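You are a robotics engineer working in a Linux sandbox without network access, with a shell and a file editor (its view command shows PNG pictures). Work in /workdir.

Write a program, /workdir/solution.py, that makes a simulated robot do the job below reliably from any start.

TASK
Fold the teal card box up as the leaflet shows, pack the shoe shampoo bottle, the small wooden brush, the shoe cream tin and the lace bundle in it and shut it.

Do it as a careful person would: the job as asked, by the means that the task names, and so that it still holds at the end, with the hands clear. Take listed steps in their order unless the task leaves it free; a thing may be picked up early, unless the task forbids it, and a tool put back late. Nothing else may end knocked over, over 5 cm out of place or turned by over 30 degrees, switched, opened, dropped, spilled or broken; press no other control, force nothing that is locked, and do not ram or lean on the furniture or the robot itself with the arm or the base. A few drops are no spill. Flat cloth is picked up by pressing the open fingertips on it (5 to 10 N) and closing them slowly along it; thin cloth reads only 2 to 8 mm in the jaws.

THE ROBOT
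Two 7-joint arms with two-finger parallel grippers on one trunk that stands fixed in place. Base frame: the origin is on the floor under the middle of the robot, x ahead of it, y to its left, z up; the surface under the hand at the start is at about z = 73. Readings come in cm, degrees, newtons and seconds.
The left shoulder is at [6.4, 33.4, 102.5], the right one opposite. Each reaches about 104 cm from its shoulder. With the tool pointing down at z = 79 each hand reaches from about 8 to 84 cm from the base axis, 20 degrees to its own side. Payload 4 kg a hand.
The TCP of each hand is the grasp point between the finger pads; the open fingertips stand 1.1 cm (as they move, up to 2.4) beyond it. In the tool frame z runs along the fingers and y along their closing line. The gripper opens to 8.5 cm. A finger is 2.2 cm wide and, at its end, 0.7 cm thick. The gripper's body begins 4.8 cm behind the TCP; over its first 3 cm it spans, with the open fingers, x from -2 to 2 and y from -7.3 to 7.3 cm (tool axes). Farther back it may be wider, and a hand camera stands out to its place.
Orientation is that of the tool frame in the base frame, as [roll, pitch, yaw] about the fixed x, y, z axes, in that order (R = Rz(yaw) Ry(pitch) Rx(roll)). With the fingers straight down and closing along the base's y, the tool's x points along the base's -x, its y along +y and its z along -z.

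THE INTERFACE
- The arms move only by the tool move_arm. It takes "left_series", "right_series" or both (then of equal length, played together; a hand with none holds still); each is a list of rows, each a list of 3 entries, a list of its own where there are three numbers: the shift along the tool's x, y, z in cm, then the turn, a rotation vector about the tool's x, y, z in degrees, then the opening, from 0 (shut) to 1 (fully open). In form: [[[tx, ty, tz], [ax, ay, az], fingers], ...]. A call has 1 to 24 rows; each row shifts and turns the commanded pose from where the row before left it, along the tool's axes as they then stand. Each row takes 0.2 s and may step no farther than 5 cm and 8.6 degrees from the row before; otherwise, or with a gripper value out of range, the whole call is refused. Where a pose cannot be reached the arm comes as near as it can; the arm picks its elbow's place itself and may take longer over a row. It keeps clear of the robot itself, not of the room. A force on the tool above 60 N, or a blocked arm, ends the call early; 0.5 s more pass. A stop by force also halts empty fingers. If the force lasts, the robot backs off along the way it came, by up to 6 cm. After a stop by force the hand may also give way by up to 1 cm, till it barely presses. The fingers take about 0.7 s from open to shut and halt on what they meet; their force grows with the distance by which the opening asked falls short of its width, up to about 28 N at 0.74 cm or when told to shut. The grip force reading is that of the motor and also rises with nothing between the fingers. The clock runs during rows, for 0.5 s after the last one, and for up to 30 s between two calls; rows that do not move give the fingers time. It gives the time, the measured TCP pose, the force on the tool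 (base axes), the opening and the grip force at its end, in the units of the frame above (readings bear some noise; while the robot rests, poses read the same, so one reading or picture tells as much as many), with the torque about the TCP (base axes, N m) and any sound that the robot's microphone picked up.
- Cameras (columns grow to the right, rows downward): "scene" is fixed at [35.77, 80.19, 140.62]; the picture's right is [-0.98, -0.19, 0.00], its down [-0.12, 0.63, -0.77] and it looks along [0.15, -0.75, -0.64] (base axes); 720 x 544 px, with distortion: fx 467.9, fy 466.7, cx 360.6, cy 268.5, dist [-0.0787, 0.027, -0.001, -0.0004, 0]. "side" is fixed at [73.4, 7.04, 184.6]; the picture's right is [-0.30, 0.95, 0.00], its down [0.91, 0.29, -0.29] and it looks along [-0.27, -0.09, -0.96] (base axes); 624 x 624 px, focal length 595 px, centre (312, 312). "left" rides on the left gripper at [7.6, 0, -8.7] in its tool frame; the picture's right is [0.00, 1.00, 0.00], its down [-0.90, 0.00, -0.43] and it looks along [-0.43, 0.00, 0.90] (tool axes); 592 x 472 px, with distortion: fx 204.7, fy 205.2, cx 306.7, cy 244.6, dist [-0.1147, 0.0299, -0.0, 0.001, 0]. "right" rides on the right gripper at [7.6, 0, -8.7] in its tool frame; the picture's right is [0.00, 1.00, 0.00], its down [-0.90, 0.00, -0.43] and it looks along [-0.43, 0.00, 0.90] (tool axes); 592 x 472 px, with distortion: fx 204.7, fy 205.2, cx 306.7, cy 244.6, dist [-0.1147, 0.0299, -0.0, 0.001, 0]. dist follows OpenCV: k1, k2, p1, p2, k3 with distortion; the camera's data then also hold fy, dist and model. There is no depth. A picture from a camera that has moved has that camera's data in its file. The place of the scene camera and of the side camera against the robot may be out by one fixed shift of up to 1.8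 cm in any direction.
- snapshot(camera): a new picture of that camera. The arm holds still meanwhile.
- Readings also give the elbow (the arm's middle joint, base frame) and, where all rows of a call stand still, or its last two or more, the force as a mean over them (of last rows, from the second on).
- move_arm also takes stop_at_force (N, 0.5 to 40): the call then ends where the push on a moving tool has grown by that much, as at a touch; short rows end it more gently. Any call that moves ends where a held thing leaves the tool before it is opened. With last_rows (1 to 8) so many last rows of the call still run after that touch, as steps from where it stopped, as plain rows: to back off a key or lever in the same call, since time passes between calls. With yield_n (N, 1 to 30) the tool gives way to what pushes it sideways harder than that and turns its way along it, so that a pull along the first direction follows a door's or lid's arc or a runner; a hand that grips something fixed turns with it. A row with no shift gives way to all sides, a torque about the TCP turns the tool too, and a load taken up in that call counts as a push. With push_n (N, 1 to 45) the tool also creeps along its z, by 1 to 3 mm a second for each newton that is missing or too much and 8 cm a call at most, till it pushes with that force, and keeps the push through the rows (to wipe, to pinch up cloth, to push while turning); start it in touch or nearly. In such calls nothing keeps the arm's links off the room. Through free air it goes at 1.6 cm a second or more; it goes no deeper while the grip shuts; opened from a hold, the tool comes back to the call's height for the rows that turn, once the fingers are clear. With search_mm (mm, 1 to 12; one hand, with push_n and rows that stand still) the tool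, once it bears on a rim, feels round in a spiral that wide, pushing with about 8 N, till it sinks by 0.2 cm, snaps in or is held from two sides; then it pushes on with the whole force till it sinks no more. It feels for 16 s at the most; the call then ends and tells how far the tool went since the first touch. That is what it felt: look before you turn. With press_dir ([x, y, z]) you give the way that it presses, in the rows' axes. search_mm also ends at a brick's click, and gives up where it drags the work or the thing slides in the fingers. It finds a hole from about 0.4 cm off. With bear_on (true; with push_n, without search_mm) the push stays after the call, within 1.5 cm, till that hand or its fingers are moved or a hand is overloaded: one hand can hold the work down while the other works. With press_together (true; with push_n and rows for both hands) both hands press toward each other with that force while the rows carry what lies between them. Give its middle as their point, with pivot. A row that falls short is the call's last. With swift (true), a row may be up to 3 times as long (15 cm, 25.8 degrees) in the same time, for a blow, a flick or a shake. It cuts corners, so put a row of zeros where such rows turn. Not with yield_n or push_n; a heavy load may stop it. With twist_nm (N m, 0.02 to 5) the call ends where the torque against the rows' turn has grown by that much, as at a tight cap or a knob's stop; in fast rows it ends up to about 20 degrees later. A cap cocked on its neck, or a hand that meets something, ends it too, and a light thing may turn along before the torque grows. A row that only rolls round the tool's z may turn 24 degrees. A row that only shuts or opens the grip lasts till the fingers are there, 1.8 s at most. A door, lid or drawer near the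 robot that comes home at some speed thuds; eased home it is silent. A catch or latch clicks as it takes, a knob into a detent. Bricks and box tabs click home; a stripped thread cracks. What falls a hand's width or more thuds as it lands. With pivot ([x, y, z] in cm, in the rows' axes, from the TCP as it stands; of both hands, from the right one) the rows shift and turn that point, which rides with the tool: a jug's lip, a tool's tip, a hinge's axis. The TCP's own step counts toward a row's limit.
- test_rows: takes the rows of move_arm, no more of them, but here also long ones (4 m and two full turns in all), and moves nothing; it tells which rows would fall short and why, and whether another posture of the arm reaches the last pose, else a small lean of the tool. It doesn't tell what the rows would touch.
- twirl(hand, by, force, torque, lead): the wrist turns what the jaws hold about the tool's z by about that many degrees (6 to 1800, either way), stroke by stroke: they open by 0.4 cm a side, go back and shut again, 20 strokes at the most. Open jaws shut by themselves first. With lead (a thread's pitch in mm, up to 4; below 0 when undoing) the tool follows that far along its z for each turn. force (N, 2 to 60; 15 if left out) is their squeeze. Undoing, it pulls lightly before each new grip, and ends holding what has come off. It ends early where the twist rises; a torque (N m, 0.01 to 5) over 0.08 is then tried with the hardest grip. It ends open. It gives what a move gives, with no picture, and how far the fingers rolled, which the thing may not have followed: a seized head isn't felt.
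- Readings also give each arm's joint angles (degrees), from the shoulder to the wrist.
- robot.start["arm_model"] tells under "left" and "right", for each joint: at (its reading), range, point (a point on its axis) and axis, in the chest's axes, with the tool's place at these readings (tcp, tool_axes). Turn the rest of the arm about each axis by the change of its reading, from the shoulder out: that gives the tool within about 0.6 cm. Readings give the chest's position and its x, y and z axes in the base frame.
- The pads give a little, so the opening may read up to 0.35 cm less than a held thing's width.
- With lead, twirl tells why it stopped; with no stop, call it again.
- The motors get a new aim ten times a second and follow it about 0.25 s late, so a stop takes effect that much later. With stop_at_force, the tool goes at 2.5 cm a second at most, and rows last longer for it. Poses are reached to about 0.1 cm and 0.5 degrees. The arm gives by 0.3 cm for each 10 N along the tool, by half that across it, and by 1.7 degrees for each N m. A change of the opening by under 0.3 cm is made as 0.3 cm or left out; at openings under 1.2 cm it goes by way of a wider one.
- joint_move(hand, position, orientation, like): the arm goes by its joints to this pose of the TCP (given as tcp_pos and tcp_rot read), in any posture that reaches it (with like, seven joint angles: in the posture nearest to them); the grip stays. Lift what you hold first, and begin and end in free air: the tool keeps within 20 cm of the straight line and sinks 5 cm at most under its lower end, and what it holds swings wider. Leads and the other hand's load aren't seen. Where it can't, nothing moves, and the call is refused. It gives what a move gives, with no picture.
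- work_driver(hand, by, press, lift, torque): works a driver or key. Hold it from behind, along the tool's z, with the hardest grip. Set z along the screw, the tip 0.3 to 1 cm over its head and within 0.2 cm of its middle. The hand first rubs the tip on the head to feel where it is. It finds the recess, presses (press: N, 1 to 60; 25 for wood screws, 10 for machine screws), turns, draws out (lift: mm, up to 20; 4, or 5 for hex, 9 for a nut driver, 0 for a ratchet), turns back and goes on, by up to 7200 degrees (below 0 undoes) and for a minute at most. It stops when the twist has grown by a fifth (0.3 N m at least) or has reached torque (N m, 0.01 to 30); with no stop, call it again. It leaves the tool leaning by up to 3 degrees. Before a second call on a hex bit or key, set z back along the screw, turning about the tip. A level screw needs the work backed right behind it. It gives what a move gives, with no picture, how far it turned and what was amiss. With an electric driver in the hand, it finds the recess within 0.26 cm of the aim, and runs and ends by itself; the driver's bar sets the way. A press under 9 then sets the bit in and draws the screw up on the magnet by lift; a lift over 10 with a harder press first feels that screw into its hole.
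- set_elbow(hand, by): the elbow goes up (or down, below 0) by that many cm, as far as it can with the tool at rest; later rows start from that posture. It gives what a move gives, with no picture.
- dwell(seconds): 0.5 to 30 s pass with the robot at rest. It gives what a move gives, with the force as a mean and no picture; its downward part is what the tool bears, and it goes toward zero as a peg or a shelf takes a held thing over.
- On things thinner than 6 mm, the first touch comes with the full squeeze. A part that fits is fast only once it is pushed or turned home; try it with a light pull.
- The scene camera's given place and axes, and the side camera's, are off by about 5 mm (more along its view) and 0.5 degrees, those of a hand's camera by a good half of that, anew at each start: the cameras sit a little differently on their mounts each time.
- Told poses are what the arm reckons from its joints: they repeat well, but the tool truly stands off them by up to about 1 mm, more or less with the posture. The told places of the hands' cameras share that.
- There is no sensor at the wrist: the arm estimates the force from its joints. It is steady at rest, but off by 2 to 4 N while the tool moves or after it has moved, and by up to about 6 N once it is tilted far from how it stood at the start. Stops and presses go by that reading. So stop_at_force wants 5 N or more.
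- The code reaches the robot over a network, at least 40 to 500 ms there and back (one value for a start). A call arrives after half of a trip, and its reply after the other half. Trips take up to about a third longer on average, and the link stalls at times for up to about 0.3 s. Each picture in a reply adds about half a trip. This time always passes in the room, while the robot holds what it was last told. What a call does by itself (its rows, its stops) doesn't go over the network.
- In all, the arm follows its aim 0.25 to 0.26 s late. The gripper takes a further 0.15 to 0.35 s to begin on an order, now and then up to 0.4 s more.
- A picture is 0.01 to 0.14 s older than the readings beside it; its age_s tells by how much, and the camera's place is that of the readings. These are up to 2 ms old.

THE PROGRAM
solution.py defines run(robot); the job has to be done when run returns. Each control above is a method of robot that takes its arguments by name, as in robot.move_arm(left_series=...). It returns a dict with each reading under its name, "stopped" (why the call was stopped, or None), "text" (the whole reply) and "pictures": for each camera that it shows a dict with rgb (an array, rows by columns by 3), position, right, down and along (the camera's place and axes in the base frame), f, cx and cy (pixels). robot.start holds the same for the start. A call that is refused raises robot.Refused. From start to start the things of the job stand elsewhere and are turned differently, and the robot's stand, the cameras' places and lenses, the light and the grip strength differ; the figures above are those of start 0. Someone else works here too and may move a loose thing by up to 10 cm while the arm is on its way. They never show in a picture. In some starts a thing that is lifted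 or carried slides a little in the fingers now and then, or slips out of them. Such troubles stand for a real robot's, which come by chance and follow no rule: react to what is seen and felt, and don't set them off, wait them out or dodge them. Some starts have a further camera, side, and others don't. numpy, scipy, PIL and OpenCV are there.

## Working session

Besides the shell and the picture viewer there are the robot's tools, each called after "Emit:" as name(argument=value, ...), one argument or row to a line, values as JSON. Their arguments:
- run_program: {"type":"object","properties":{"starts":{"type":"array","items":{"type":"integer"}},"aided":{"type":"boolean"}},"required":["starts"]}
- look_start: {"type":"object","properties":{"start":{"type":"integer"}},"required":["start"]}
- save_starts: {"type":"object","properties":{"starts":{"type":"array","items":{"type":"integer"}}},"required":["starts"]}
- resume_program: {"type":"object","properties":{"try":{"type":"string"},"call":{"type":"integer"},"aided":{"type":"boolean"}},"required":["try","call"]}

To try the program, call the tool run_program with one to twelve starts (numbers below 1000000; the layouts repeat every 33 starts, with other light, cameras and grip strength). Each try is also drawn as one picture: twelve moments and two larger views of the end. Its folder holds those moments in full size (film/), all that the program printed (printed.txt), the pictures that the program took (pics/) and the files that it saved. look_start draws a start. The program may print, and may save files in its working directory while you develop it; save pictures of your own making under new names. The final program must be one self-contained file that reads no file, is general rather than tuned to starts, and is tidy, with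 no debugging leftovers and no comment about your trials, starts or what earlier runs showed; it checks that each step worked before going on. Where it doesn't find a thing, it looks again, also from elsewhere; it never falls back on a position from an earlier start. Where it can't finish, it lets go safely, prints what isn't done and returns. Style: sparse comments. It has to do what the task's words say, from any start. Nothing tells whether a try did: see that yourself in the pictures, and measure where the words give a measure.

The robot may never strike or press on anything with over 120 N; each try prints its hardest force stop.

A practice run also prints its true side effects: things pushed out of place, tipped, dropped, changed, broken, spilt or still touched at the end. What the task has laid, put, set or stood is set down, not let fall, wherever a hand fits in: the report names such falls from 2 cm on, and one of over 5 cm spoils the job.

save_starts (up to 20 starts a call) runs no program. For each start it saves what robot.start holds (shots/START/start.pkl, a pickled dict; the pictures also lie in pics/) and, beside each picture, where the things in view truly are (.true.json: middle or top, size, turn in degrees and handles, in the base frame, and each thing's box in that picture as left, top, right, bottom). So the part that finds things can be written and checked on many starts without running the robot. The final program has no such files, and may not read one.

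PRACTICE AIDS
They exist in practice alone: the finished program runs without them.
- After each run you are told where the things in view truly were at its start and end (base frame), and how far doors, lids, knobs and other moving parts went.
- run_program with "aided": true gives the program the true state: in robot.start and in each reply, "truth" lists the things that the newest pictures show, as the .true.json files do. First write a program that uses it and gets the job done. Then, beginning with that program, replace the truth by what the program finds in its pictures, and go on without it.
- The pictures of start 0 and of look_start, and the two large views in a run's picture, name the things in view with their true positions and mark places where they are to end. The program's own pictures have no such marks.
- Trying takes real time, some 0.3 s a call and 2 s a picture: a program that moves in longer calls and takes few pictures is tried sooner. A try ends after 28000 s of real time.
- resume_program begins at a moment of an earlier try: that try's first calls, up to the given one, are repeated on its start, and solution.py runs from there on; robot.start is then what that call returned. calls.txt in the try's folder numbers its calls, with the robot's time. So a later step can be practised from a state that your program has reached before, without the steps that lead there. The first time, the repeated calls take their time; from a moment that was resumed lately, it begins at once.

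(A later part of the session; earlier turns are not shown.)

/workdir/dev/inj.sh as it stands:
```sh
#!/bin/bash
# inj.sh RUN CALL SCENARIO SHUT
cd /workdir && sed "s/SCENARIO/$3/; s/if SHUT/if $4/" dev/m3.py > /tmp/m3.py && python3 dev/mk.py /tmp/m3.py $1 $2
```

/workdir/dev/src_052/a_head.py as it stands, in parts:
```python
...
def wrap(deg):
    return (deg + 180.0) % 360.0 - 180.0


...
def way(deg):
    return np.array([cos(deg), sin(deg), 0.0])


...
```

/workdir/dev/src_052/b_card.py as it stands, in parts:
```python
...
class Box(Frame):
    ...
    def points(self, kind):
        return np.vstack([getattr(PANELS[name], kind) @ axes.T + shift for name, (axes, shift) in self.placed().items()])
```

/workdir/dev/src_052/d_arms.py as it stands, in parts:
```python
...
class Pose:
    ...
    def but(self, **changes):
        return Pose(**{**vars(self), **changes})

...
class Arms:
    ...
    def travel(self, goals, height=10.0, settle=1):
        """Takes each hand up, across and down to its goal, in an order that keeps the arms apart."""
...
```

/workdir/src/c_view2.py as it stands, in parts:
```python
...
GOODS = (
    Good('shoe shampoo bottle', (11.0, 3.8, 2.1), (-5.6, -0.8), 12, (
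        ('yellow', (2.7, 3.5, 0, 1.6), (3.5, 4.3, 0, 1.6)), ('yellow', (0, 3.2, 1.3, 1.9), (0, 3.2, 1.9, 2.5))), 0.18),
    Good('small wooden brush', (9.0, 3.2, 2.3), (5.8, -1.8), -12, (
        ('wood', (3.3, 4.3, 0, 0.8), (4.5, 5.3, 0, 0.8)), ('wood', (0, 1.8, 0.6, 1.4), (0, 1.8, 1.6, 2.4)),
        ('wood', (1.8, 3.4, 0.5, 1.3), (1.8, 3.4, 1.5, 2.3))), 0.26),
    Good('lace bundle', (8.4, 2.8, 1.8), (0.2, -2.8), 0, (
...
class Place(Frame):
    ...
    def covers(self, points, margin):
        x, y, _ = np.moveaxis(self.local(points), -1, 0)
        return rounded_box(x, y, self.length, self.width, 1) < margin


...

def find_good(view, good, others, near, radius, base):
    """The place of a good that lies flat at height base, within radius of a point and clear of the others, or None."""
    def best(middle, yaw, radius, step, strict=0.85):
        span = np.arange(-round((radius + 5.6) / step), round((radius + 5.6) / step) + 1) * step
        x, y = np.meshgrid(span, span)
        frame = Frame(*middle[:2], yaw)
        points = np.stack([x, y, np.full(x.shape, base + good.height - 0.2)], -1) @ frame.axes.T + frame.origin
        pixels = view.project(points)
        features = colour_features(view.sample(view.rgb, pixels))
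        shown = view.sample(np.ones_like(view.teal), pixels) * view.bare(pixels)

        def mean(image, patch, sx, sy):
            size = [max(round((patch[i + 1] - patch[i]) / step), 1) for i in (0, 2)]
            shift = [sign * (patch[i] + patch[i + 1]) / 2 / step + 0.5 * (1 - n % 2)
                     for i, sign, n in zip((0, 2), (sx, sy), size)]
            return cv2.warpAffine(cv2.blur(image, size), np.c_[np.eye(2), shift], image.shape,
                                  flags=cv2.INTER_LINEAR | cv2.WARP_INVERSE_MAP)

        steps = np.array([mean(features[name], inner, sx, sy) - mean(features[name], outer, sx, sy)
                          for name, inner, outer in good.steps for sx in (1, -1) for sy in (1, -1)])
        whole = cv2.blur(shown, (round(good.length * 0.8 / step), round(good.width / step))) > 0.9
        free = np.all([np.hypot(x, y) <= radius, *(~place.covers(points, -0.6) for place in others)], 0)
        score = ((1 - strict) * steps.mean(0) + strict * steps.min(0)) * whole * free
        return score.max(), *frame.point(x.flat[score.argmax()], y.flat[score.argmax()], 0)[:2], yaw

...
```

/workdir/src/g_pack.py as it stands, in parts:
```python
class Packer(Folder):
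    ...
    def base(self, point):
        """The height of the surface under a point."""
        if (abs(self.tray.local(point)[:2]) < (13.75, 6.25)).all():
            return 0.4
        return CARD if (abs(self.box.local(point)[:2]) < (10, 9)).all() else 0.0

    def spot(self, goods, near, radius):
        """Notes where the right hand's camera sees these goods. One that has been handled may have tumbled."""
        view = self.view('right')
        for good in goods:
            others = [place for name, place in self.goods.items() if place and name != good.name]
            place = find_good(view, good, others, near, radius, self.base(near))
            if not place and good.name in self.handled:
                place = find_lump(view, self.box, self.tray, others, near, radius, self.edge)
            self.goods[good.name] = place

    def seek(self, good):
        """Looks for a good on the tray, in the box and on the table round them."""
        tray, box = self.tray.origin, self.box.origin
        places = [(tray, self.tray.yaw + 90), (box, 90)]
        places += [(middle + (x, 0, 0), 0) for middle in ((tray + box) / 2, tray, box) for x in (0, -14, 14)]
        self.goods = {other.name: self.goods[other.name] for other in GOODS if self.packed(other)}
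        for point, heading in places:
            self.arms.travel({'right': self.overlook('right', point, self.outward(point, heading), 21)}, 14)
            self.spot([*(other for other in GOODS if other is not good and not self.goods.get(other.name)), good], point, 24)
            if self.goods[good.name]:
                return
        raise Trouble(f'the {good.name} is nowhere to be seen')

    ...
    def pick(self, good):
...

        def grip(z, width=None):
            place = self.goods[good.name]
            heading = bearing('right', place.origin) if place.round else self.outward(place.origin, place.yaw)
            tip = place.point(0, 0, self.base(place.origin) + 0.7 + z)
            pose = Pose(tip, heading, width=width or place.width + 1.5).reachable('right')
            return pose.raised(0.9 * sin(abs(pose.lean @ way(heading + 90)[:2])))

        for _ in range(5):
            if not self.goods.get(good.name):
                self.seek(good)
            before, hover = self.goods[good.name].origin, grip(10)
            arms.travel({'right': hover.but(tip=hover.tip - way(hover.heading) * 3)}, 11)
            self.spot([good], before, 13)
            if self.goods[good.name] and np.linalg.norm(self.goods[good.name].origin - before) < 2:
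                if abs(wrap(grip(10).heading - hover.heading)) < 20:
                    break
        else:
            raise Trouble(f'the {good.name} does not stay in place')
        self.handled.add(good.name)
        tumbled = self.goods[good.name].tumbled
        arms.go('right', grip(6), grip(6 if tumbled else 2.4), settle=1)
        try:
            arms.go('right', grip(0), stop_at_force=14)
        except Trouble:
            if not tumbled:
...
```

```bash
cd /workdir && cat src/d_arms.py src/e_job.py
```

```text
# Balls (x, y, z, radius in the tool's axes) that cover fingers, gripper, camera and wrist.
HULL = np.array([(0, 0, 1, 1.6), (0, 4, -3, 2.5), (0, -4, -3, 2.5), (0, 4.5, -7, 3), (0, -4.5, -7, 3), (0, 0, -10.5, 5.5),
                 (6.5, 0, -9.5, 3), (6, 0, -17, 4), (0, 0, -17, 4.8), (0, 0, -24, 4.8), (0, 0, -31, 5)])


def finger_reach(width):
    """How far the fingertips stand beyond the TCP at this opening."""
    return 2.36 - 1.26 * (max(width - 0.8, 0.0) / 7.7) ** 2.15


def bearing(hand, point):
    return math.degrees(math.atan2(point[1] - SHOULDER[hand][1], point[0] - SHOULDER[hand][0]))


def distance(hand, point):
    return math.hypot(point[0] - SHOULDER[hand][0], point[1] - SHOULDER[hand][1])


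class Pose:
    """A hand: the point between its fingertips, the heading of its camera, the lean of its wrist, its opening."""

    def __init__(self, tip, heading, lean=(0.0, 0.0), width=0.0):
        self.tip = np.array(tip, float)
        self.heading = float(heading)
        self.lean = np.array(lean, float)
        self.width = float(width)

    def but(self, **changes):
        return Pose(**{**vars(self), **changes})

    def raised(self, by):
        return self.but(tip=self.tip + UP * by)

    def above(self, height):
        return self.raised(max(TABLE + height - self.tip[2], 0))

    def axes(self):
        return turn([-self.lean[1], self.lean[0], 0]) @ turn([0, 0, self.heading]) @ np.diag([1.0, -1.0, -1.0])

    def tcp(self):
        return self.tip - self.axes()[:, 2] * finger_reach(self.width)

    def wrist(self):
        return self.tcp() - self.axes()[:, 2] * 31.0

    def stretch(self, hand):
        return np.linalg.norm(self.wrist() - SHOULDER[hand])

    def reachable(self, hand):
        """The same pose, leaning toward the shoulder or away from it as far as the arm's reach calls for."""
        pose = self
        while not FOLDED < pose.stretch(hand) < STRETCHED and np.linalg.norm(pose.lean) < 65:
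            pose = pose.but(lean=pose.lean + way(bearing(hand, self.tip))[:2] * (1 if pose.stretch(hand) < 50 else -1))
        return pose

    def hull(self, hand):
        """Middles and radii of balls round the hand and the forearm."""
        wrist, span = self.wrist(), min(self.stretch(hand), 73)
        along = (wrist - SHOULDER[hand]) / self.stretch(hand)
        up = UP - along * along[2]
        part = (42 ** 2 - 31.4 ** 2 + span ** 2) / (2 * span)
        elbow = SHOULDER[hand] + along * part + up / np.linalg.norm(up) * math.sqrt(max(42 ** 2 - part ** 2, 0))
        middles = np.vstack([HULL[:, :3] @ self.axes().T + self.tcp(), np.linspace(wrist, elbow, 5)[1:]])
        return middles, np.r_[HULL[:, 3], [5] * 4]

    def toward(self, goal, part):
        return Pose(*(a + (b - a) * part for a, b in zip(vars(self).values(), vars(goal).values())))


def gap(poses):
    (left, left_radii), (right, right_radii) = (poses[hand].hull(hand) for hand in HANDS)
    return (np.linalg.norm(left[:, None] - right, axis=2) - left_radii[:, None] - right_radii).min()


def pressing(point, toward, lean, heading):
    """Shut fingers that lean toward a direction and touch the point with their lowest edge."""
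    half = 1.1 * abs(cos(heading - toward)) + 0.55 * abs(sin(heading - toward))
    return Pose(point + UP * half * sin(lean), heading, lean * way(toward)[:2])


class Arms:
    """Moves the hands through absolute poses and keeps the commanded ones."""

    def __init__(self, robot):
        self.robot = robot
        self.read = dict(robot.start)
        self.aim = {}
        self.loaded = False
        self.clicks = 0
        for hand in HANDS:
            pose = self.actual(hand, min(self.width(hand), FULL))
            roll = self.read[hand + '_joint angles'][6]
            guess = bearing(hand, pose.tip) + (roll if hand == 'right' else -roll)
            self.aim[hand] = pose.but(heading=guess + wrap(pose.heading - guess))

    def actual(self, hand, width=None):
        width = self.width(hand) if width is None else width
        axes = Rotation.from_euler('xyz', self.read[hand + '_tcp_rot'], degrees=True).as_matrix()
        back = -axes[:, 2]
        side = math.hypot(back[0], back[1])
        lean = back[:2] / max(side, 1e-9) * math.degrees(math.atan2(side, back[2]))
        flat = turn([lean[1], -lean[0], 0]) @ axes
        heading = math.degrees(math.atan2(flat[1, 0], flat[0, 0]))
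        if hand in self.aim:
            heading = self.aim[hand].heading + wrap(heading - self.aim[hand].heading)
        return Pose(np.array(self.read[hand + '_tcp_pos']) + axes[:, 2] * finger_reach(width), heading, lean, width)

    def force(self, hand):
        return np.array(self.read[hand + '_wrist_force'], float)

    def width(self, hand):
        return self.read[hand + '_width']

    def steps(self, hand, poses, speed, last=None):
        out, last = [], last or self.aim[hand]
        for pose in poses:
            pose = pose.reachable(hand)
            middle = bearing(hand, pose.wrist())
            pose = pose.but(heading=middle + wrap(pose.heading - middle))
            swing = math.hypot(pose.heading - last.heading, np.linalg.norm(pose.lean - last.lean))
            count = max(1, math.ceil(np.linalg.norm(pose.tip - last.tip) / (0.2 * speed) - 1e-6),
                        math.ceil(np.linalg.norm(pose.tcp() - last.tcp()) / 4.5), math.ceil(swing / 7.5))
            while any(self.too_long(last.toward(pose, i / count), last.toward(pose, (i + 1) / count)) for i in range(count)):
                count += 1
            out += [last.toward(pose, (i + 1) / count) for i in range(count)]
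            last = pose
        return out

    def too_long(self, last, pose):
        shift, swing, _ = self.row(last, pose)
        return np.linalg.norm(shift) > 4.9 or np.linalg.norm(swing) > 8.5

    @staticmethod
    def row(last, pose):
        axes = last.axes()
        return [(axes.T @ (pose.tcp() - last.tcp())).tolist(), rotvec(axes.T @ pose.axes()).tolist(),
                float(np.clip(pose.width / FULL, 0, 1))]

    def take(self, reply):
        self.read.update(reply)
        self.clicks += sum(line.count('click') for line in reply['text'].splitlines() if line.startswith('heard'))

    def move(self, paths, speed=22.0, settle=0, **options):
        """Plays a list of poses for each hand, and raises Trouble where that is stopped or falls short."""
        steps = {hand: self.steps(hand, poses, speed) for hand, poses in paths.items()}
        steps = {hand: s + s[-1:] * settle for hand, s in steps.items()}
        restarts = 0
        while any(steps.values()):
            count = min(max(map(len, steps.values())), 24)
            part = {hand: (s + s[-1:] * count)[:count] for hand, s in steps.items() if s}
            self.take(self.robot.move_arm(**options, **{
                hand + '_series': [self.row(*pair) for pair in zip([self.aim[hand]] + s, s)] for hand, s in part.items()}))
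            text, stopped = self.read['text'], self.read['stopped']
            reason = stopped or next((line for line in text.splitlines() if 'out of reach' in line), None)
            self.aim.update({hand: s[-1] for hand, s in part.items()})
            if not reason:
                steps = {hand: s[count:] for hand, s in steps.items()}
                continue
            steps = {hand: steps.get(hand) or [self.aim[hand]] for hand in HANDS}
            self.resync(HANDS if stopped else part)
            # Card that is meant to slide in the jaws counts as a lost load, too.
            row = re.search(r'stopped in row (\d+).*held thing left', text)
            if self.loaded or not row or restarts > 5:
                raise Trouble(reason)
            restarts += 1
            steps = {hand: self.steps(hand, s[min(int(row.group(1)), len(s)) - 1:], speed) for hand, s in steps.items()}

    def resync(self, hands):
        self.aim.update({hand: self.actual(hand, self.aim[hand].width) for hand in hands})

    def go(self, hand, *poses, **options):
        self.move({hand: list(poses)}, **options)

    def plan(self, stages, height):
        """The paths for these goals, one stage after the other, and how near the arms come on them."""
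        now, paths, least = dict(self.aim), [], 99.0
        for goals in stages:
            paths.append({hand: [now[hand].above(height), goal.above(height), goal] for hand, goal in goals.items()})
            steps = {hand: self.steps(hand, poses, 22, now[hand]) for hand, poses in paths[-1].items()}
            for i in range(max(map(len, steps.values()))):
                now.update({hand: s[min(i, len(s) - 1)] for hand, s in steps.items()})
                least = min(least, gap(now))
        return paths, least

    def travel(self, goals, height=10.0, settle=1):
        """Takes each hand up, across and down to its goal, in an order that keeps the arms apart."""
        singly = [{hand: goal} for hand, goal in goals.items()]
        orders = [[goals], singly, singly[::-1]]
        for hand, y in (('right', -22), ('left', 22)):
            aside = self.aim[hand].above(height)
            if hand in goals or not (self.loaded or self.aim[hand].tip[2] < TABLE + 5):
                orders.append([{hand: aside.but(tip=aside.tip + (0, y, 0))}, *sorted(singly, key=lambda goal: hand in goal)])
        needed = min(2.5, gap(self.aim), gap({**self.aim, **goals}) if len(goals) > 1 else 2.5) - 0.2
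        plans = []
        for order in orders:
            plans.append(self.plan(order, height))
            if plans[-1][1] > needed:
                break
        for paths in max(plans, key=lambda plan: plan[1])[0]:
            self.move(paths, settle=settle)
        off = [hand for hand, goal in goals.items() if np.linalg.norm(self.actual(hand, goal.width).tip - goal.tip) > 0.6]
        if off and settle:
            self.wait(0.6)
            self.resync(off)
            self.move({hand: [goals[hand]] for hand in off}, settle=1)

    def wait(self, seconds):
        self.take(self.robot.dwell(seconds=seconds))

    def swing_elbow(self, hand, low, high):
        """Keeps the elbow a little outward: the upper arm's roll drifts, and inward the arms get in each other's way."""
        pose, goal = self.aim[hand], (low + high) / 2
        if low < self.read[hand + '_joint angles'][2] < high or pose.tip[2] < TABLE + 9:
            return
        for _ in range(4):
            joints = np.array(self.read[hand + '_joint angles'])
            if abs(goal - joints[2]) < 8:
                return
            like = joints + np.clip(goal - joints[2], -40, 40) * np.array([0.6, 0, 1, 0, -0.55, 0, 0.5])
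            try:
                self.take(self.robot.joint_move(
                    hand=hand, position=pose.tcp().tolist(), like=like.tolist(),
                    orientation=Rotation.from_matrix(pose.axes()).as_euler('xyz', degrees=True).tolist()))
            except self.robot.Refused:
                return
            if self.read['stopped']:
                self.resync(HANDS)
                return

    def picture(self, camera):
        return self.robot.snapshot(camera=camera)['pictures'][camera]


SLACK = 2.0


class Bench:
    """What is known of the table, the tray and the box, and the moves that all steps share."""

    def __init__(self, robot):
        self.robot = robot
        self.arms = Arms(robot)
        self.corrections = {hand: np.zeros(6) for hand in HANDS}
        self.box = self.edge = self.tray = None
        self.latched = False
        self.holding = None
        self.bent = set()
        self.goods = {}
        self.handled = set()

    def view(self, camera):
        return View(camera, self.arms.picture(camera), self.corrections.get(camera, np.zeros(6)))

    def overlook(self, hand, point, heading, height=20.0):
        """A pose whose camera has the point in the free half of its picture."""
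        tip = np.array([*point[:2], TABLE + height]) - way(heading) * 6
        return Pose(tip, heading, width=FULL)

    def rest(self, hand):
        return Pose((min(self.edge + 8, 46), 52 if hand == 'left' else -20, TABLE + 22), 0)

    def survey(self):
        """Finds the blank, the table's edge and the tray, and measures how the hands' cameras sit."""
        arms = self.arms
        views = [View(hand, self.robot.start['pictures'][hand]) for hand in HANDS]
        for x, y in ((50, 25), (42, 10), (58, 35), (None, None)):
            self.box, self.edge = find_blank(views), find_edge(views)
            if self.box and self.edge:
                break
            if x is None:
                raise Trouble('the blank or the edge of the table is nowhere to be seen')
            arms.travel({'left': self.overlook('left', (x, y), -90, 28), 'right': self.overlook('right', (x, y - 45), 90, 28)}, 24)
            views = [self.view(hand) for hand in HANDS]
        measured = False
        for x, y in ((26, -28), (34, -34), (16, -30), (26, -18)):
            middle = self.box.point(0, 8, 0)
            views = []
            for left, right in ((-90, ((self.edge + x, y), 0, 28)), (90, ((self.edge + 10, middle[1] - 22), 90, 16))):
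                arms.travel({'left': self.overlook('left', middle + (0, 8, 0), left, 19),
                             'right': self.overlook('right', *right)}, 16, settle=2)
                views += [self.view(hand) for hand in HANDS]
            self.tray = find_tray(views[1::2]) or find_tray(views[1:2]) or self.tray
            self.edge = find_edge(views) or self.edge
            first, last = find_blank(views[:1]), find_blank(views[2:3])
            self.box = last or first or self.box
            if first and last and np.linalg.norm(first.origin - last.origin) < 3 and abs(wrap(first.yaw - last.yaw)) < 3:
                corrections = dict(self.corrections)
                box = fit_box(views, last, corrections=corrections)
                if box.share > 0.6:
                    self.box, self.corrections, measured = box, corrections, True
            if measured and self.tray:
                return
        raise Trouble('the tray is nowhere to be seen' if measured else 'the blank cannot be measured')

    def look(self, *hands, unsure=None, ranges=None, earlier=()):
        """Updates the box from the hands' cameras. Gives how far it had moved."""
        fixed = ('front', 'top', 'inner') if self.latched else ()
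        loose = {name: 3.0 for name, angle in self.box.folds.items() if angle and name not in fixed}
        loose.update({name: 15.0 for name in [*(unsure or ()), *(ranges or ())]})
        found = locate([*earlier, *map(self.view, hands)], self.box, loose, ranges)
        if not found:
            raise Trouble('lost sight of the box')
        moved = np.linalg.norm(found.origin - self.box.origin) + abs(wrap(found.yaw - self.box.yaw)) / 4
        self.box = found
        return moved

    def work_x(self):
        """The near panels either hang well over the table's edge or lie well inside it, within the left hand's reach."""
        return min(self.edge + 11, max(self.edge + 10, 54.4)) if self.edge > 37.5 else max(self.edge + 18.8, 48.8)

    def lid_left(self):
        return cos(self.box.yaw) > 0

    def work_place(self):
        """Where the box is worked on: square to the table's edge, clear of the tray and in reach of both hands."""
        x = self.work_x()
        if self.latched:
            return Frame(x, max(self.tray_side(x - 14, x + 14) + 14, 4), 0)
        if self.lid_left():
            return Frame(x, max(self.tray_side(x - 17, x + 17) + 26.5, 16), 0)
        return Frame(x, max(self.tray_side(x - 11, x + 11) + 41.5, self.tray_side(x - 17, x + 17) + 35, 18), 180)

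    def in_place(self, slack=0.0):
        goal = self.work_place()
        dx, dy, _ = self.box.origin - goal.origin
        return (-1.1 - 0.6 * slack < dx < 1.1 + 0.8 * slack and -1.5 - slack < dy < 3 + 2 * slack
                and abs(wrap(self.box.yaw - goal.yaw)) < 3.5 + 3 * slack)

    def approach(self, goals, cameras, height=10.0, anywhere=False):
        """Brings the hands over their places on the box, following it if it has been moved meanwhile."""
        for _ in range(4):
            self.arms.travel(goals(), height)
            if self.look(*cameras) < 1.5:
                return
            if not anywhere and not self.in_place(SLACK):
                raise Trouble('the box has been moved')
        raise Trouble('the box does not stay in place')

    def withdraw(self):
        """Opens the fingers where they are and lifts both hands clear."""
        arms = self.arms
        arms.loaded = False
        self.holding = None
        for hand in sorted(HANDS, key=lambda hand: -arms.width(hand)):
            pose = arms.actual(hand)
            if pose.tip[2] > TABLE + (15 if pose.width > 8.2 else 28):
                continue
            if pose.width > 0.15:
                pose = pose.but(width=min(max(pose.width + 1, 6), FULL)).raised(0.3)
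            back = pose.but(tip=pose.tip + UP - pose.axes()[:, 2] * 6)
            for path, settle in (([pose], 3), ([pose.raised(1), back], 0), ([back.above(16)], 0)):
                try:
                    arms.go(hand, *path, speed=12, settle=settle)
                except Trouble:
                    pass

    def clearance(self):
        """A height at which a hand passes over all of the box."""
        return max(self.box.points('border')[:, 2].max() - TABLE + 4, 12)

    def inspect(self, ranges=None):
        """Looks the box over from four places round the panel in doubt, and from higher up if need be."""
        arms = self.arms
        height = self.clearance() + 4
        arms.travel({'right': self.rest('right')}, height, settle=0)
        middle = self.box.point(0, PANELS[next(iter(ranges or ['floor']))].hinge[1], 0)
        for rise in (3, 12):
            views = []
            for heading, x, y in ((90, 7, 0), (90, -6, 0), (0, 0, -9), (0, 0, 9)):
                arms.travel({'left': self.overlook('left', middle + (x, y, 0), heading, height + rise)}, height)
                views.append(self.view('left'))
            try:
                return self.look(ranges=ranges, earlier=views)
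            except Trouble:
                continue
        raise Trouble('lost sight of the box')

    def attempt(self, what, action, done, ranges=None, tries=4):
        """Runs a step until it is seen to have worked."""
        for count in range(tries):
            if done():
                return
            try:
                for hand in HANDS:
                    self.arms.swing_elbow(hand, -40, 8)
                action(count)
            except Trouble as trouble:
                print(f'{what}: {trouble}')
                self.withdraw()
                self.inspect(ranges)
        if not done():
            raise Trouble(f'could not {what}')

    def hold(self, hand, pose, force, brace=None):
        """Presses shut fingers on the card with this force, braced against a push from the direction given."""
        arms = self.arms
        arms.go(hand, pose.raised(1.6), settle=1)
        free, shift = arms.force(hand), UP * (0.4 - 0.04 * force)
        for _ in range(4):
            arms.go(hand, pose.but(tip=pose.tip + shift), speed=4, settle=1)
            *sideways, push = arms.force(hand) - free
            miss = np.zeros(2)
            if brace is not None and push > 8:
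                miss = np.array(sideways) * min(force / push, 2) + 6 * way(brace)[:2]
            if push > force - 4 and np.linalg.norm(miss) < 5:
                return
            shift += (*0.07 * miss, (push - force) * np.clip((0.4 - shift[2]) / max(push, 1), 0.035, 0.07))
            # An arm that lags much farther behind its aim counts as blocked.
            shift *= min(1, 3 / np.linalg.norm(shift))
        if push < 0.65 * force:
            raise Trouble('the fingers find nothing to press on')

    def tray_side(self, low, high):
        """The largest y that the tray takes up between these two x."""
        rim = [self.tray.point(13.75 * a, 6.25 * b, 0) for t in np.linspace(-1, 1, 21)
               for a, b in ((t, 1), (t, -1), (1, t), (-1, t))]
        return max(y - 2 * max(low - x, x - high, 0) for x, y, _ in rim)

    def slide(self, name, route):
        """Pinches a standing wall and leads the box along a route of (x, y, yaw, tilt)."""
        arms = self.arms
        depth = -0.34 if name == 'front' else 0.1

        def grip(box, z, width, tilt=0.0):
            crease = box.crease(name)
            r = 0.15 + (depth - 0.15) * cos(tilt) + z * sin(tilt)
            return crease.pose((r, 0, z * cos(tilt) + (0.2 - depth) * sin(tilt)), facing, (tilt, 0), width)

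        end = self.box.moved(*route[-1][:3])
        facing = min((90, -90), key=lambda d: max(
            abs(wrap(box.crease(name).yaw + d - bearing('left', box.crease(name).origin))) for box in (self.box, end)))
        self.approach(lambda: {'left': grip(self.box, 10, 4.5)}, ['left'], self.clearance(), anywhere=True)
        arms.go('left', grip(self.box, 3, 4.5))
        arms.go('left', grip(self.box, 3, 0), settle=4)
        if not 0.15 < arms.width('left') < 1.6:
            raise Trouble('the wall is not between the fingers')
        last, path = np.array([*self.box.origin[:2], self.box.yaw, 0.0]), []
        for place in np.array(route, float):
            place[2] = last[2] + wrap(place[2] - last[2])
            count = math.ceil(max(np.linalg.norm(place[:2] - last[:2]) / 1.6, abs(place[2:] - last[2:]).max() / 4, 1))
            for x, y, yaw, tilt in np.linspace(last, place, count + 1)[1:]:
                path.append(grip(self.box.moved(x, y, yaw), 3, 0, tilt))
            last = place
        arms.loaded = True
        try:
            arms.go('left', *path, settle=1)
        finally:
            arms.loaded = False
            here = arms.actual('left')
            yaw = here.heading - facing - PANELS[name].outward
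            origin = here.tip - Box(0, 0, yaw).crease(name).point(depth, 0, 0)
            self.box = self.box.moved(*origin[:2], wrap(yaw))
        arms.go('left', grip(end, 3, 4.5), settle=3)
        arms.go('left', grip(end, 13, 4.5), settle=1)
        self.look('left')
```

```bash
cd /workdir && cat src/f_fold.py; cat dev/m3.py; cat tools/goodtest.py
```

```text
LENGTH = {'side': 5.8, 'wing': 5.1, 'inner': 6.05, 'flap': 5.3}
# The folds of the rolled front wall when it is let go, without and with its tabs in their slots.
SPRUNG = {'front': 52.0, 'top': 28.0, 'inner': 72.0}
LOCKED = {'front': 90.0, 'top': 84.0, 'inner': 96.0,
          **dict.fromkeys([('side', 1), ('side', -1), ('ear', 1, -1), ('ear', -1, -1)], 89.0)}


def curl(wall, inner, along, out=0.0):
    """A point of the inner wall in the front crease's axes, with both walls at these slopes."""
    middle = (wall + inner) / 2
    return (5.81 * cos(wall) + 0.68 * cos(middle) + along * cos(inner) + out * sin(inner),
            0.15 + 5.81 * sin(wall) + 0.68 * sin(middle) + along * sin(inner) - out * cos(inner))


class Folder(Bench):
    """The steps of the leaflet."""

    def drag(self, _):
        """Moves the flat blank toward its place under two fingertips, which slip a little as they go."""
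        arms = self.arms
        goal = self.work_place()
        self.holding = None
        spots = dict(zip(HANDS if self.lid_left() else HANDS[::-1], (26, -18)))

        def strokes():
            box, out = self.box, {}
            far = max(np.linalg.norm(goal.point(0, y, 0) - box.point(0, y, 0)) for y in spots.values())
            part = min(1, 13 / far)
            aim = Frame(*(box.origin + (goal.origin - box.origin) * part)[:2], box.yaw + wrap(goal.yaw - box.yaw) * part)
            for hand, y in spots.items():
                while box.point(0, y, 0)[0] < self.edge + 3 and abs(y) > 8:
                    y *= 0.9
                shift = aim.point(0, y, 0) - box.point(0, y, 0)
                start = box.point(0, y, 0) - box.axes[:, 0] * 0.3 * (shift @ box.axes[:, 0])
                ends = start, np.maximum(start + shift * 1.45, (self.edge + 3, -100, 0))
                lean = math.degrees(math.asin(np.clip((max(distance(hand, p) for p in ends) - 67) / 33.4, 0, 0.75)))
                out[hand] = [pressing(p, bearing(hand, start) + 180, lean, bearing(hand, start)) for p in ends]
            return out, int(4 + far * part * 1.2)

        self.approach(lambda: {hand: s[0].raised(9) for hand, s in strokes()[0].items()}, HANDS, 9, anywhere=True)
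        if self.in_place():
            return
        lines, count = strokes()
        arms.move({hand: [start.raised(1.2)] for hand, (start, _) in lines.items()})
        arms.move({hand: [start.raised(-0.1)] for hand, (start, _) in lines.items()}, speed=3, settle=1)
        arms.move({hand: [start.toward(end, (i + 1) / count).raised(-0.1) for i in range(count)]
                   for hand, (start, end) in lines.items()}, settle=1)
        arms.move({hand: [arms.aim[hand].raised(10)] for hand in HANDS}, settle=1)
        shifts = [(end.tip - start.tip) / 1.45 for start, end in lines.values()]
        ends = [self.box.point(0, y, 0) + shift for y, shift in zip(spots.values(), shifts)]
        along = ends[0] - ends[1]
        middle = (18 * ends[0] + 26 * ends[1]) / 44
        self.box = self.box.moved(*middle[:2], math.degrees(math.atan2(along[1], along[0])) - 90)
        self.look(*HANDS)

    def pry(self, hand, crease, length, y, heading, count):
        """Lifts a flat panel a little, by the friction of a finger pushed against its cut edge."""
        arms = self.arms

        def at(r, z):
            return crease.pose((r + 0.55, y, z), heading, (2, 0))

        inward = cos(crease.yaw - bearing(hand, crease.origin))
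        deeper, outside = 0.08 * (count % 2), length + 0.7 + 0.5 * (count // 2)
        arms.go(hand, at(outside, 0.8), settle=1)
        # A push toward the robot makes the arm rise, so the finger is sent deeper to keep it on the table.
        rise = max(inward, 0)
        arms.go(hand, at(outside, -0.2 - 0.15 * rise - deeper), speed=3)
        push, z = 1.9, min(-0.1, -0.15 - 0.45 * inward) - deeper
        arms.go(hand, at(length, -0.12 - 0.28 * rise - deeper), at(length - push, z - 0.3 * rise), speed=2)
        z += 0.5
        arms.go(hand, at(length - push, z), speed=0.6, settle=1)
        for _ in range(2):
            miss = 18 - arms.force(hand) @ crease.axes[:, 0]
            if miss < 2:
                break
            if miss > 12:
                raise Trouble('the finger slipped over the edge of the card')
            push += 0.12 * miss
            z -= 0.022 * inward * miss
            arms.go(hand, at(length - push, z), speed=2, settle=1)
        arms.go(hand, *[at(length * cos(t) - push, z + (length - 0.5) * (sin(t) - sin(3))) for t in range(5, 39, 3)])
        if arms.force(hand) @ crease.axes[:, 0] < 6:
            raise Trouble('the card slipped off the finger')
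        arms.go(hand, at(length + 1.2, 3.5), speed=8)

    def stand(self, hand, name, y, heading, count):
        """Stands a flat panel of the held blank up, and ends with it pinched."""
        arms = self.arms
        length = LENGTH[name if isinstance(name, str) else name[0]]

        def crease():
            return self.box.at(0, -15.3, -90) if name == 'inner' else self.box.crease(name)

        def at(r, z, width=6.5, lean=5):
            return crease().pose((r - width / 2, y, z + width / 2 * sin(lean)), heading, (lean, 0), width)

        if self.box.folds[name] < 20:
            self.look(hand)
            self.pry(hand, crease(), length, y, heading, count)
            self.box.folds[name] = 14.0
        arms.go(hand, at(length + 1.0, 9), settle=3)
        self.look(hand)
        scale = length / 5.8
        arms.go(hand, at(length + 1.0, 3))
        arms.go(hand, at(length + 1.0, 0.2), speed=10)
        arms.go(hand, *[at(r * scale, z * scale) for r, z in
                        ((4.7, 0.2), (4.5, 1.0), (4.2, 1.7), (3.8, 2.3), (3.2, 2.8), (2.4, 3.1))], speed=2.5)
        arms.go(hand, at(1.0, 3.5 * scale, 3, 0), at(0.15, 3.6 * scale, 0, 0), speed=3, settle=3)
        if not 0.12 < arms.width(hand) < 0.8:
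            raise Trouble('the card is not between the fingers')
        self.box.folds[name] = 45.0

    def bend_over(self, hand, name, y, heading, top, seconds):
        """Creases a panel well past upright, since card springs back."""
        arms = self.arms
        crease, length = self.box.crease(name), LENGTH[name[0]]
        radius = length - 0.9

        def at(r, z):
            return crease.pose((r - 1.25, y, z), heading, width=2.5)

        def bent(angle):
            return at(radius * cos(angle) + 0.15 * sin(angle), 0.15 + radius * sin(angle) - 0.15 * cos(angle))

        arms.go(hand, at(0.6, length * 0.62), settle=2)
        arms.go(hand, *map(bent, [*range(90, top, 6), top]), settle=1)
        extra = 0
        for _ in range(3):
            lag = arms.actual(hand).tip[2] - bent(top).tip[2]
            if lag < 0.25:
                break
            extra = min(extra + lag * 0.7, 1.0)
            arms.go(hand, bent(top).raised(-extra), settle=4)
        arms.go(hand, bent(top).raised(-0.4 * extra))
        arms.wait(seconds)
        arms.go(hand, *map(bent, range(top, 90, -10)), at(1.25, radius), at(1.25, 10))
        self.box.folds[name] = top * 0.58

    def fold_up(self, name, count):
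        """Folds a side or a lid wing up with the left hand while the right one holds the blank down."""
        arms = self.arms
        kind, side = name
        sign = math.copysign(1, self.box.crease(name).axes[1, 1])
        pry_y, bend_y, hold_y, lean, top = (1, 1, -1, 35, 154) if kind == 'side' else (0, 2.5, -2, 38, 162)

        def held():
            return pressing(self.box.crease(name).point(-abs(PANELS[name].hinge[0]), hold_y * sign, 0), -90, lean, -90)

        def hover(r, z):
            return self.box.crease(name).pose((r, pry_y * sign, z), 90 * sign)

        self.approach(lambda: {'left': hover(LENGTH[kind] + 1.2, 10), 'right': held().raised(12)}, ['left'])
        self.hold('right', held(), 37, self.box.crease(name).yaw)
        self.stand('left', name, pry_y * sign, 90 * sign, count)
        more = 6 if name in self.bent else 0
        self.bend_over('left', name, bend_y * sign, 90 * sign, top + more, 5 + more)
        self.bent.add(name)
        lifted = arms.aim['right'].raised(13)
        arms.move({'right': [lifted, lifted.but(tip=lifted.tip - (0, 6, 0))], 'left': [hover(0, 15), hover(-2, 15)]}, settle=1)
        ears = [('ear', side, end) for end in (1, -1) if kind == 'side']
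        self.box.folds.update(dict.fromkeys(ears, -22.0))
        self.look('left', unsure=[name, *ears])

    def fold_ear(self, name, _):
        arms = self.arms
        _, side, end = name
        slope = min(self.box.folds['side', side], 90)
        up = np.array([side * cos(slope), 0, sin(slope)])
        inward = np.array([-side * sin(slope), 0, cos(slope)])
        away = bearing('left', self.box.point(side * 10, end * 9, 0))
        heading = min((90, 270), key=lambda d: abs(wrap(self.box.yaw + d + side * end * 69 - away)))
        begin = float(np.clip(self.box.folds[name], -30, 90))

        def at(angle, width, height=3.2):
            point = np.array([side * 10.15, end * 8.82, 0.15]) + up * height + 4.3 * (
                cos(angle) * np.array([0, end, 0]) + sin(angle) * inward)
            return self.box.pose(point, heading + side * end * angle, (side * (90 - slope), 0), width)

        def held():
            return pressing(self.box.point(-side * 6, -19 if self.lid_left() else 19, 0), -90, 35, -90)

        if self.holding == side:
            self.approach(lambda: {'left': at(begin, 6, 10.5)}, ['left'])
        else:
            self.approach(lambda: {'left': at(begin, 6, 10.5), 'right': held().raised(11)}, ['left'])
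            self.hold('right', held(), 15)
            self.look('left')
        self.holding = None
        arms.go('left', at(begin, 6))
        arms.go('left', at(begin, 0), speed=2, settle=4)
        if not 0.12 < arms.width('left') < 0.8:
            raise Trouble('the ear is not between the fingers')
        arms.go('left', *[at(angle, 0) for angle in np.linspace(begin, 150, math.ceil((150 - begin) / 6) + 1)[1:]], settle=1)
        arms.wait(4.5)
        arms.go('left', *[at(angle, 0) for angle in range(144, 83, -6)])
        arms.go('left', at(84, 3), settle=3)
        arms.go('left', at(84, 3, 11), settle=1)
        self.box.folds[name] = 84.0
        self.look('left', unsure=[name])
        self.holding = side

    def roll_front(self, count):
        """Raises the front wall, rolls the inner wall over the ears and presses its tabs home."""
        arms = self.arms
        hand = 'right' if self.lid_left() else 'left'
        holder = OTHER[hand]
        sign = 1 if self.lid_left() else -1
        heading = 90 * sign

        def held():
            return pressing(self.box.point(0, 3, 0), self.box.yaw + 90, 35, self.box.yaw + 90 - heading)

        def at(r, z, width, lean=0):
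            return self.box.crease('front').pose(
                (r - width / 2 * cos(lean), 0, z + width / 2 * sin(lean)), heading, (lean, 0), width)

        self.holding = None
        if self.box.folds['front'] < 75:
            arms.clicks = 0
        flat = self.box.folds['front'] < 20
        self.approach(lambda: {hand: at(13.4, 10 if flat else 14, 0), holder: held().raised(13)}, [hand], 12)
        if hand == 'left':
            arms.swing_elbow(hand, -48, -22)
        self.hold(holder, held(), 30)
        if flat:
            self.stand(hand, 'inner', 0, heading, count)
            arms.go(hand, *[at(*curl(wall, 90, 3.3), 0) for wall in range(5, 51, 5)], speed=5)
            arms.go(hand, at(*curl(50, 90, 3.3, 0.15), 2), settle=2)
            arms.go(hand, *[at(*curl(wall, inner, 4.2, 0.15), 2)
                            for wall, inner in ((60, 112), (75, 131), (90, 149), (90, 165), (88, 182))], speed=4)
            arms.go(hand, at(-3.5, 9, 2), at(1, 10, 2), at(3, 13, 2), speed=8)
            self.box.folds.update({'front': 45.0, 'top': 2.0, 'inner': 41.0})
        arms.go(hand, at(11.5, 11, 5.5, 20), at(11.5, 9, 5.5, 45), at(11.5, 4.9, 5.5, 45))
        arms.go(hand, *[at(*place) for place in (
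            (7, 4.9, 5.5, 45), (3.9, 4.9, 5.5, 45), (2, 4.5, 5.5, 45), (0.3, 4.1, 5.5, 45), (0.15, 4.1, 5.0, 30),
            (0.15, 4.1, 4.5, 15), (0.15, 3.9, 4.0, 0))], speed=3, settle=1)
        for z, width in ((2.4, 3.5), (1.7, 2.2), (1.7, 1.2)):
            arms.go(hand, at(0.15, z, width), speed=3, settle=1)
        self.box.folds.update(SPRUNG)
        crease = self.box.crease('front')
        for spread in range(15, -6, -1):
            cage = crease.pose((-0.45, 2 * sign, 1.9), heading, (0, spread * sign), 1.5)
            if cage.stretch(hand) < STRETCHED - 0.5:
                break
        arms.go(hand, crease.pose((-0.45, 0, 1.9), heading, width=1.5), cage, speed=3, settle=2)
        ridge = crease.pose((-0.6, -5 * sign, 6.1), heading, (-20, (spread - 35) * sign))
        arms.go(holder, arms.aim[holder].raised(10), ridge.raised(4))
        self.hold(holder, ridge, 34, crease.yaw)
        for width in (1.2, 0, 1.3) * 3:
            if arms.clicks < 2:
                arms.go(hand, cage.but(width=width), settle=5)
        arms.go(holder, ridge.raised(4), self.rest(holder))
        arms.go(hand, cage.but(width=6.5), settle=4)
        arms.go(hand, cage.but(width=6.5, lean=(0, 0)).raised(8), at(-3, 15, 0), settle=1)
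        if arms.clicks < 2:
            raise Trouble('the tabs did not both click home')
        self.box.folds.update(LOCKED)
        self.look(hand, unsure=['front'])

    def turn_box(self, _):
        """Brings the box beside the tray. To turn it round, its lid is lifted and swung past the robot."""
        goal = self.work_place()
        route = [(*goal.origin[:2], 0, 0)]
        if abs(wrap(self.box.yaw)) > 40:
            x = min(self.edge + 19, 55.5)
            y = max(SHOULDER['left'][1] - math.sqrt(68 ** 2 - (x + 11.7) ** 2), self.tray_side(x - 15, x + 15) + 19, 4)
            swing = [(x, y, yaw, 15) for yaw in (135, 90, 45) if yaw < self.box.yaw % 360 - 10]
            route = [(*self.box.origin[:2], self.box.yaw, 15), *swing, (goal.origin[0], y, 15, 15), *route]
        self.arms.travel({'right': self.rest('right').but(tip=(self.edge + 4, -30, TABLE + 22))}, settle=0)
        self.slide('front', route)

    def watch(self):
        """Where the left hand waits over the open lid, with the box in its picture."""
        return self.box.pose((-7, 30, 27), 0, width=FULL)

    def raise_lid(self, count):
        """Stands the lid's flap up and, by it, raises the back wall and the lid."""
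        arms = self.arms

        def held(y, lean):
            return pressing(self.box.point(0, y, 0), -90, lean, -90)

        def at(back, width, along=3.3):
            slope = 90 + min(max(back - 45, 0), 28)
            return self.box.crease('back').pose((23.1 * cos(back) + along * cos(slope), 0, 0.15 + 23.1 * sin(back) + along * sin(slope)),
                                                -90, (90 - slope, 0), width)

        self.approach(lambda: {'left': self.box.crease('flap').pose((6.5, 0, 10), -90), 'right': held(23.5, 38).raised(13)},
                      ['left'], self.clearance())
        self.hold('right', held(23.5, 38), 32)
        self.stand('left', 'flap', 0, -90, count)
        arms.go('right', arms.aim['right'].raised(13), held(1, 30).raised(12))
        self.hold('right', held(1, 30), 25)
        arms.go('left', *[at(back, 0) for back in range(4, 93, 4)], speed=8)
        arms.wait(5)
        arms.go('left', *[at(back, 0) for back in range(88, 47, -4)], speed=8)
        arms.go('left', at(48, 5), settle=3)
        arms.go('left', at(48, 5, 10))
        self.box.folds.update({'back': 34.0, 'flap': 46.0})
        arms.move({'right': [arms.aim['right'].raised(13), self.overlook('right', self.box.point(14, 6, 0), 90, 17)],
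                   'left': [arms.aim['left'].raised(4), self.watch()]}, settle=1)
        self.look(*HANDS, ranges={'back': (0, 60), 'flap': (0, 90)})

    def put_in_place(self):
        if self.latched:
            self.attempt('move the box beside the tray', self.turn_box, self.in_place)
        elif self.box.folds['front'] < 20:
            self.attempt('lay the blank straight', self.drag, self.in_place, tries=10)

    def step(self, what, action, done, ranges, exact=False):
        """Attempts a step, and first brings the box back whenever it has strayed."""
        def act(count):
            if not self.in_place(0 if exact and count else SLACK):
                self.put_in_place()
            action(count)

        self.attempt(what, act, done, ranges, 6)

    def fold(self):
        """The leaflet's steps up to the open box."""
        def angle(name):
            return self.box.folds[name]

        near = -1 if self.lid_left() else 1
        if not self.latched:
            self.put_in_place()
        for name in (('side', near), ('side', -near)):
            self.step('fold a side up', partial(self.fold_up, name), lambda: angle(name) > 82, {name: (0, 96)}, True)
        for name in [('ear', side, end) for side in (near, -near) for end in (1, -1)]:
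            self.step('fold an ear in', partial(self.fold_ear, name), lambda: angle(name) > 70, {name: (-36, 96)})
        self.step('lock the front wall', self.roll_front, lambda: angle('front') > 82 and self.arms.clicks >= 2,
                  {'front': (0, 90), 'inner': (0, 120)})
        self.latched = True
        self.box.folds.update(LOCKED)
        self.put_in_place()
        for name in (('wing', -1), ('wing', 1)):
            self.step('fold a lid wing up', partial(self.fold_up, name), lambda: angle(name) > 88, {name: (0, 108)}, True)
        self.step('raise the lid', self.raise_lid, lambda: angle('back') > 20, {'back': (0, 60), 'flap': (0, 96)})




DROPS = SCENARIO
MAXFAIL = 12
_pack1, _move1 = Packer.pack, Arms.move
CUR = [None]
def _pack(self, good, count):
    CUR[0] = good.name.split()[-1]
    return _pack1(self, good, count)
def _drop(self, paths, *a, **k):
    poses = paths.get('right', [])
    if self.loaded and len(poses) == 2 and DROPS.get(CUR[0]) and sys._getframe(2).f_code.co_name == 'pack':
        f = DROPS[CUR[0]].pop(0); box = SPY.job.box
        if f == 'wall':
            f = min(np.linspace(0, 1, 101), key=lambda t: abs(max(abs(box.local(poses[0].toward(poses[1], t).tip)[:2]) / (10.15, 9)) - 1))
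        p = poses[0].toward(poses[1], f)
        _move1(self, {'right': [poses[0], p]}); self.loaded = False
        _move1(self, {'right': [p.but(width=p.width + 2)]}, settle=3); _move1(self, {'right': [p]}, settle=3); self.loaded = True
        log('DROPPED %s at %.2f' % (CUR[0], f))
        raise Trouble('injected drop')
    return _move1(self, paths, *a, **k)
Packer.pack, Arms.move = _pack, _drop


def run(robot):
    job = spied(robot, Packer)
    job.arms.clicks = 2
    try:
        job.fill()
        if SHUT: job.close()
    except (Trouble, Enough) as e:
        print('GAVE UP', e)
    finish(job)
    job.leave(); log('END' + changes())
exec(open('/workdir/tools/goods.py').read())
t0=time.time()
for g,k in zip(GOODS,('shampoo','brush','laces','tin')):
    R={0:[],1:[]}; F=[]; least=g.least; g.least=-9
    for n,(vs,T,tray) in DATA.items():
        t=T[g.name]; fr=Frame(*t['centre'][:2],t['yaw'])
        if k=='shampoo': fr=fr.at(-1,0,0)
        near=min(vs[1:],key=lambda v:np.linalg.norm(v.position[:2]-fr.origin[:2]))
        for i,v in enumerate((vs[0],near)):
            f=find_good(v,g,tray.origin,24 if i==0 else 14,0.4); R[i].append((*fr.local(f.origin)[:2],wrap(2*(f.yaw-fr.yaw))/2,f.score))
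        v=vs[0]; keep=v.rgb.copy()
        m=np.zeros(v.teal.shape,np.uint8); cv2.fillPoly(m,[v.project(np.array([fr.point(a*(g.length/2+.5),b*(g.width/2+.9),1.6) for a,b in ((1,1),(1,-1),(-1,-1),(-1,1))])).astype(np.int32)],1)
        v.rgb[m>0]=v.sample(v.rgb,v.project(tray.point(0,5.3,.4)[None,None]))[0,0]
        F.append(find_good(v,g,tray.origin,30,0.4).score); v.rgb=keep
    for i in R:
        a=np.array(R[i]); print(k,i,'mean',a.mean(0).round(2),'maxabs',abs(a[:,:3]).max(0).round(2),'min score %.2f'%a[:,3].min())
    print('  false',np.round(F,2))
print(time.time()-t0)
```

```bash
cd /workdir && cat tools/ed.py && python3 - <<'EOF'
import re
def sub(path, a, b):
    s = open(path).read()
    assert s.count(a) == 1, (path, a, s.count(a))
    open(path, 'w').write(s.replace(a, b))
sub('src/c_view2.py', "def find_good(view, good, others, near, radius, base):", "def find_good(view, good, others, near, radius, base, edge):")
sub('src/c_view2.py', "free = np.all([np.hypot(x, y) <= radius, *(~place.covers(points, -0.6) for place in others)], 0)",
    "free = np.all([np.hypot(x, y) <= radius, points[..., 0] > edge + 1,\n                       *(~place.covers(points, -0.6) for place in others)], 0)")
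sub('src/c_view2.py', "('wood', (1.8, 3.4, 0.5, 1.3), (1.8, 3.4, 1.5, 2.3))), 0.26),", "('wood', (1.8, 3.4, 0.5, 1.3), (1.8, 3.4, 1.5, 2.3))), 0.3),")
sub('src/g_pack.py', "def spot(self, goods, near, radius):", "def spot(self, goods, near, radius, empty=()):")
sub('src/g_pack.py', """            others = [place for name, place in self.goods.items() if place and name != good.name]
            place = find_good(view, good, others, near, radius, self.base(near))""",
"""            others = [*empty, *(place for name, place in self.goods.items() if place and name != good.name)]
            place = find_good(view, good, others, near, radius, self.base(near), self.edge)""")
sub('src/g_pack.py', """    def seek(self, good):
        \"\"\"Looks for a good on the tray, in the box and on the table round them.\"\"\"""",
"""    def seek(self, good, empty):
        \"\"\"Looks for a good on the tray, in the box and on the table round them, but not at places known to be empty.\"\"\"""")
sub('src/g_pack.py', """            self.spot([*(other for other in GOODS if other is not good and not self.goods.get(other.name)), good], point, 24)
""", """            self.spot([*(other for other in GOODS if other is not good and not self.goods.get(other.name)), good], point, 24, empty)
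""")
sub('src/g_pack.py', """        for _ in range(5):
            if not self.goods.get(good.name):
                self.seek(good)
            before, hover = self.goods[good.name].origin, grip(10)
            arms.travel({'right': hover.but(tip=hover.tip - way(hover.heading) * 3)}, 11)
            self.spot([good], before, 13)
            if self.goods[good.name] and np.linalg.norm(self.goods[good.name].origin - before) < 2:
                if abs(wrap(grip(10).heading - hover.heading)) < 20:
                    break
""", """        empty = []
        for _ in range(5):
            if not self.goods.get(good.name):
                self.seek(good, empty)
            before, hover = self.goods[good.name], grip(10)
            arms.travel({'right': hover.but(tip=hover.tip - way(hover.heading) * 3)}, 11)
            self.spot([good], before.origin, 13)
            if not self.goods[good.name]:
                empty.append(before)
            elif np.linalg.norm(self.goods[good.name].origin - before.origin) < 2 and abs(wrap(grip(10).heading - hover.heading)) < 20:
                break
""")
EOF
sed -i 's/find_good(v,g,tray.origin,24 if i==0 else 14,0.4)/find_good(v,g,[],tray.origin,24 if i==0 else 14,0.4,20)/; s/find_good(v,g,tray.origin,30,0.4)/find_good(v,g,[],tray.origin,30,0.4,20)/' tools/goodtest.py
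head -30 tools/goods.py; dev/inj.sh 052_start73 277 "dict(bottle=['wall'], brush=['wall',0.1], bundle=[0.15,'wall'], tin=['wall',0.95])" True
```

```text
import re
def sub(f, old, new):
    s=open(f).read()
    assert s.count(old)==1, (f, s.count(old), old[:60])
    open(f,'w').write(s.replace(old,new))
def between(f, a, b, new):
    s=open(f).read(); i=s.index(a); j=s.index(b,i) if b else len(s)
    open(f,'w').write(s[:i]+new+s[j:])
exec(open('/workdir/tools/lib.py').read())
NAMES=dict(zip(('shampoo','brush','tin','laces'),['shoe shampoo bottle','small wooden brush','shoe cream tin','lace bundle']))
DATA={}
for f in sorted(glob.glob('/workdir/runs/041_*/goods.pkl')):
    n=int(f.split('start')[1].split('/')[0]); out,o,yaw=pickle.load(open(f,'rb'))
    DATA[n]=[View('right',p,c) for p,c,t in out],truths(n),Frame(*o[:2],yaw)
def patch(v,fr,z,hx,hy,step):
    x,y=np.meshgrid(np.arange(-hx,hx+1e-6,step),np.arange(hy,-hy-1e-6,-step))
    return v.sample(v.rgb,v.project(fr.origin+np.stack([x,y,x*0+z],-1)@fr.axes.T))
built
```

```bash
cd /workdir && head -20 tools/lib.py; timeout 500 python3 tools/goodtest.py 2>&1 | tail -30
```

```text
import json,pickle,glob,time,sys
sys.path.insert(0,'/workdir/tools')
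for f in sorted(glob.glob('/workdir/src/[a-y]_*.py')): exec(compile(open(f).read(),f,'exec'))
from PIL import Image
def loadpic(f):
    c=json.load(open(f.replace('.png','.json'))); c['rgb']=np.array(Image.open(f).convert('RGB')); return c
def loadview(f,corr=np.zeros(6)): return View(f.split('_')[-1][:-4],loadpic(f),corr)
def truths(n):
    out={}
    for f in glob.glob('/workdir/shots/%d/pics/*.true.json'%n):
        d=json.load(open(f)); d=d if isinstance(d,list) else d['things']
        out.update({t['name']:t for t in d})
    return out
def overlay(v,box,scale=2):
    im=cv2.resize(np.clip(v.rgb,0,255).astype(np.uint8),None,fx=scale,fy=scale,interpolation=cv2.INTER_CUBIC)
    for b in v.rim_points(box)[2]:
        cv2.polylines(im,[np.round(((v.project(b)+0.5)*scale-0.5)*8).astype(np.int32)],True,(255,0,0),1,cv2.LINE_AA,3)
    idx,goal,ac,n=v.match(box,0.4)
    for g in goal: cv2.circle(im,tuple(np.round((g+0.5)*scale-0.5).astype(int)),1,(255,255,0),-1)
    return im
shampoo 0 mean [ 0.03 -0.11  0.08  0.42] maxabs [0.21 0.29 1.  ] min score 0.18
shampoo 1 mean [ 0.03 -0.04  0.    0.6 ] maxabs [0.2  0.19 1.  ] min score 0.42
  false [0.   0.   0.   0.   0.   0.   0.   0.01 0.   0.   0.   0.  ]
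brush 0 mean [ 0.06 -0.05 -0.25  0.96] maxabs [0.21 0.15 1.  ] min score 0.84
brush 1 mean [ 0.04  0.02 -0.08  0.95] maxabs [0.24 0.19 1.  ] min score 0.85
  false [0.16 0.16 0.17 0.19 0.15 0.18 0.12 0.2  0.17 0.16 0.17 0.18]
laces 0 mean [ 0.02 -0.08 -0.42  0.44] maxabs [0.21 0.22 3.  ] min score 0.31
laces 1 mean [ 0.01 -0.07  0.17  0.51] maxabs [0.21 0.21 1.  ] min score 0.35
  false [0.1  0.11 0.12 0.09 0.12 0.12 0.09 0.1  0.09 0.09 0.11 0.12]
tin 0 mean [ 0.04 -0.05 -6.33  0.72] maxabs [ 0.19  0.15 88.  ] min score 0.46
tin 1 mean [ 3.000e-02  3.000e-02 -3.242e+01  7.900e-01] maxabs [ 0.18  0.15 89.  ] min score 0.48
  false [0.   0.   0.   0.   0.   0.   0.01 0.   0.   0.01 0.   0.  ]
31.57069206237793
```

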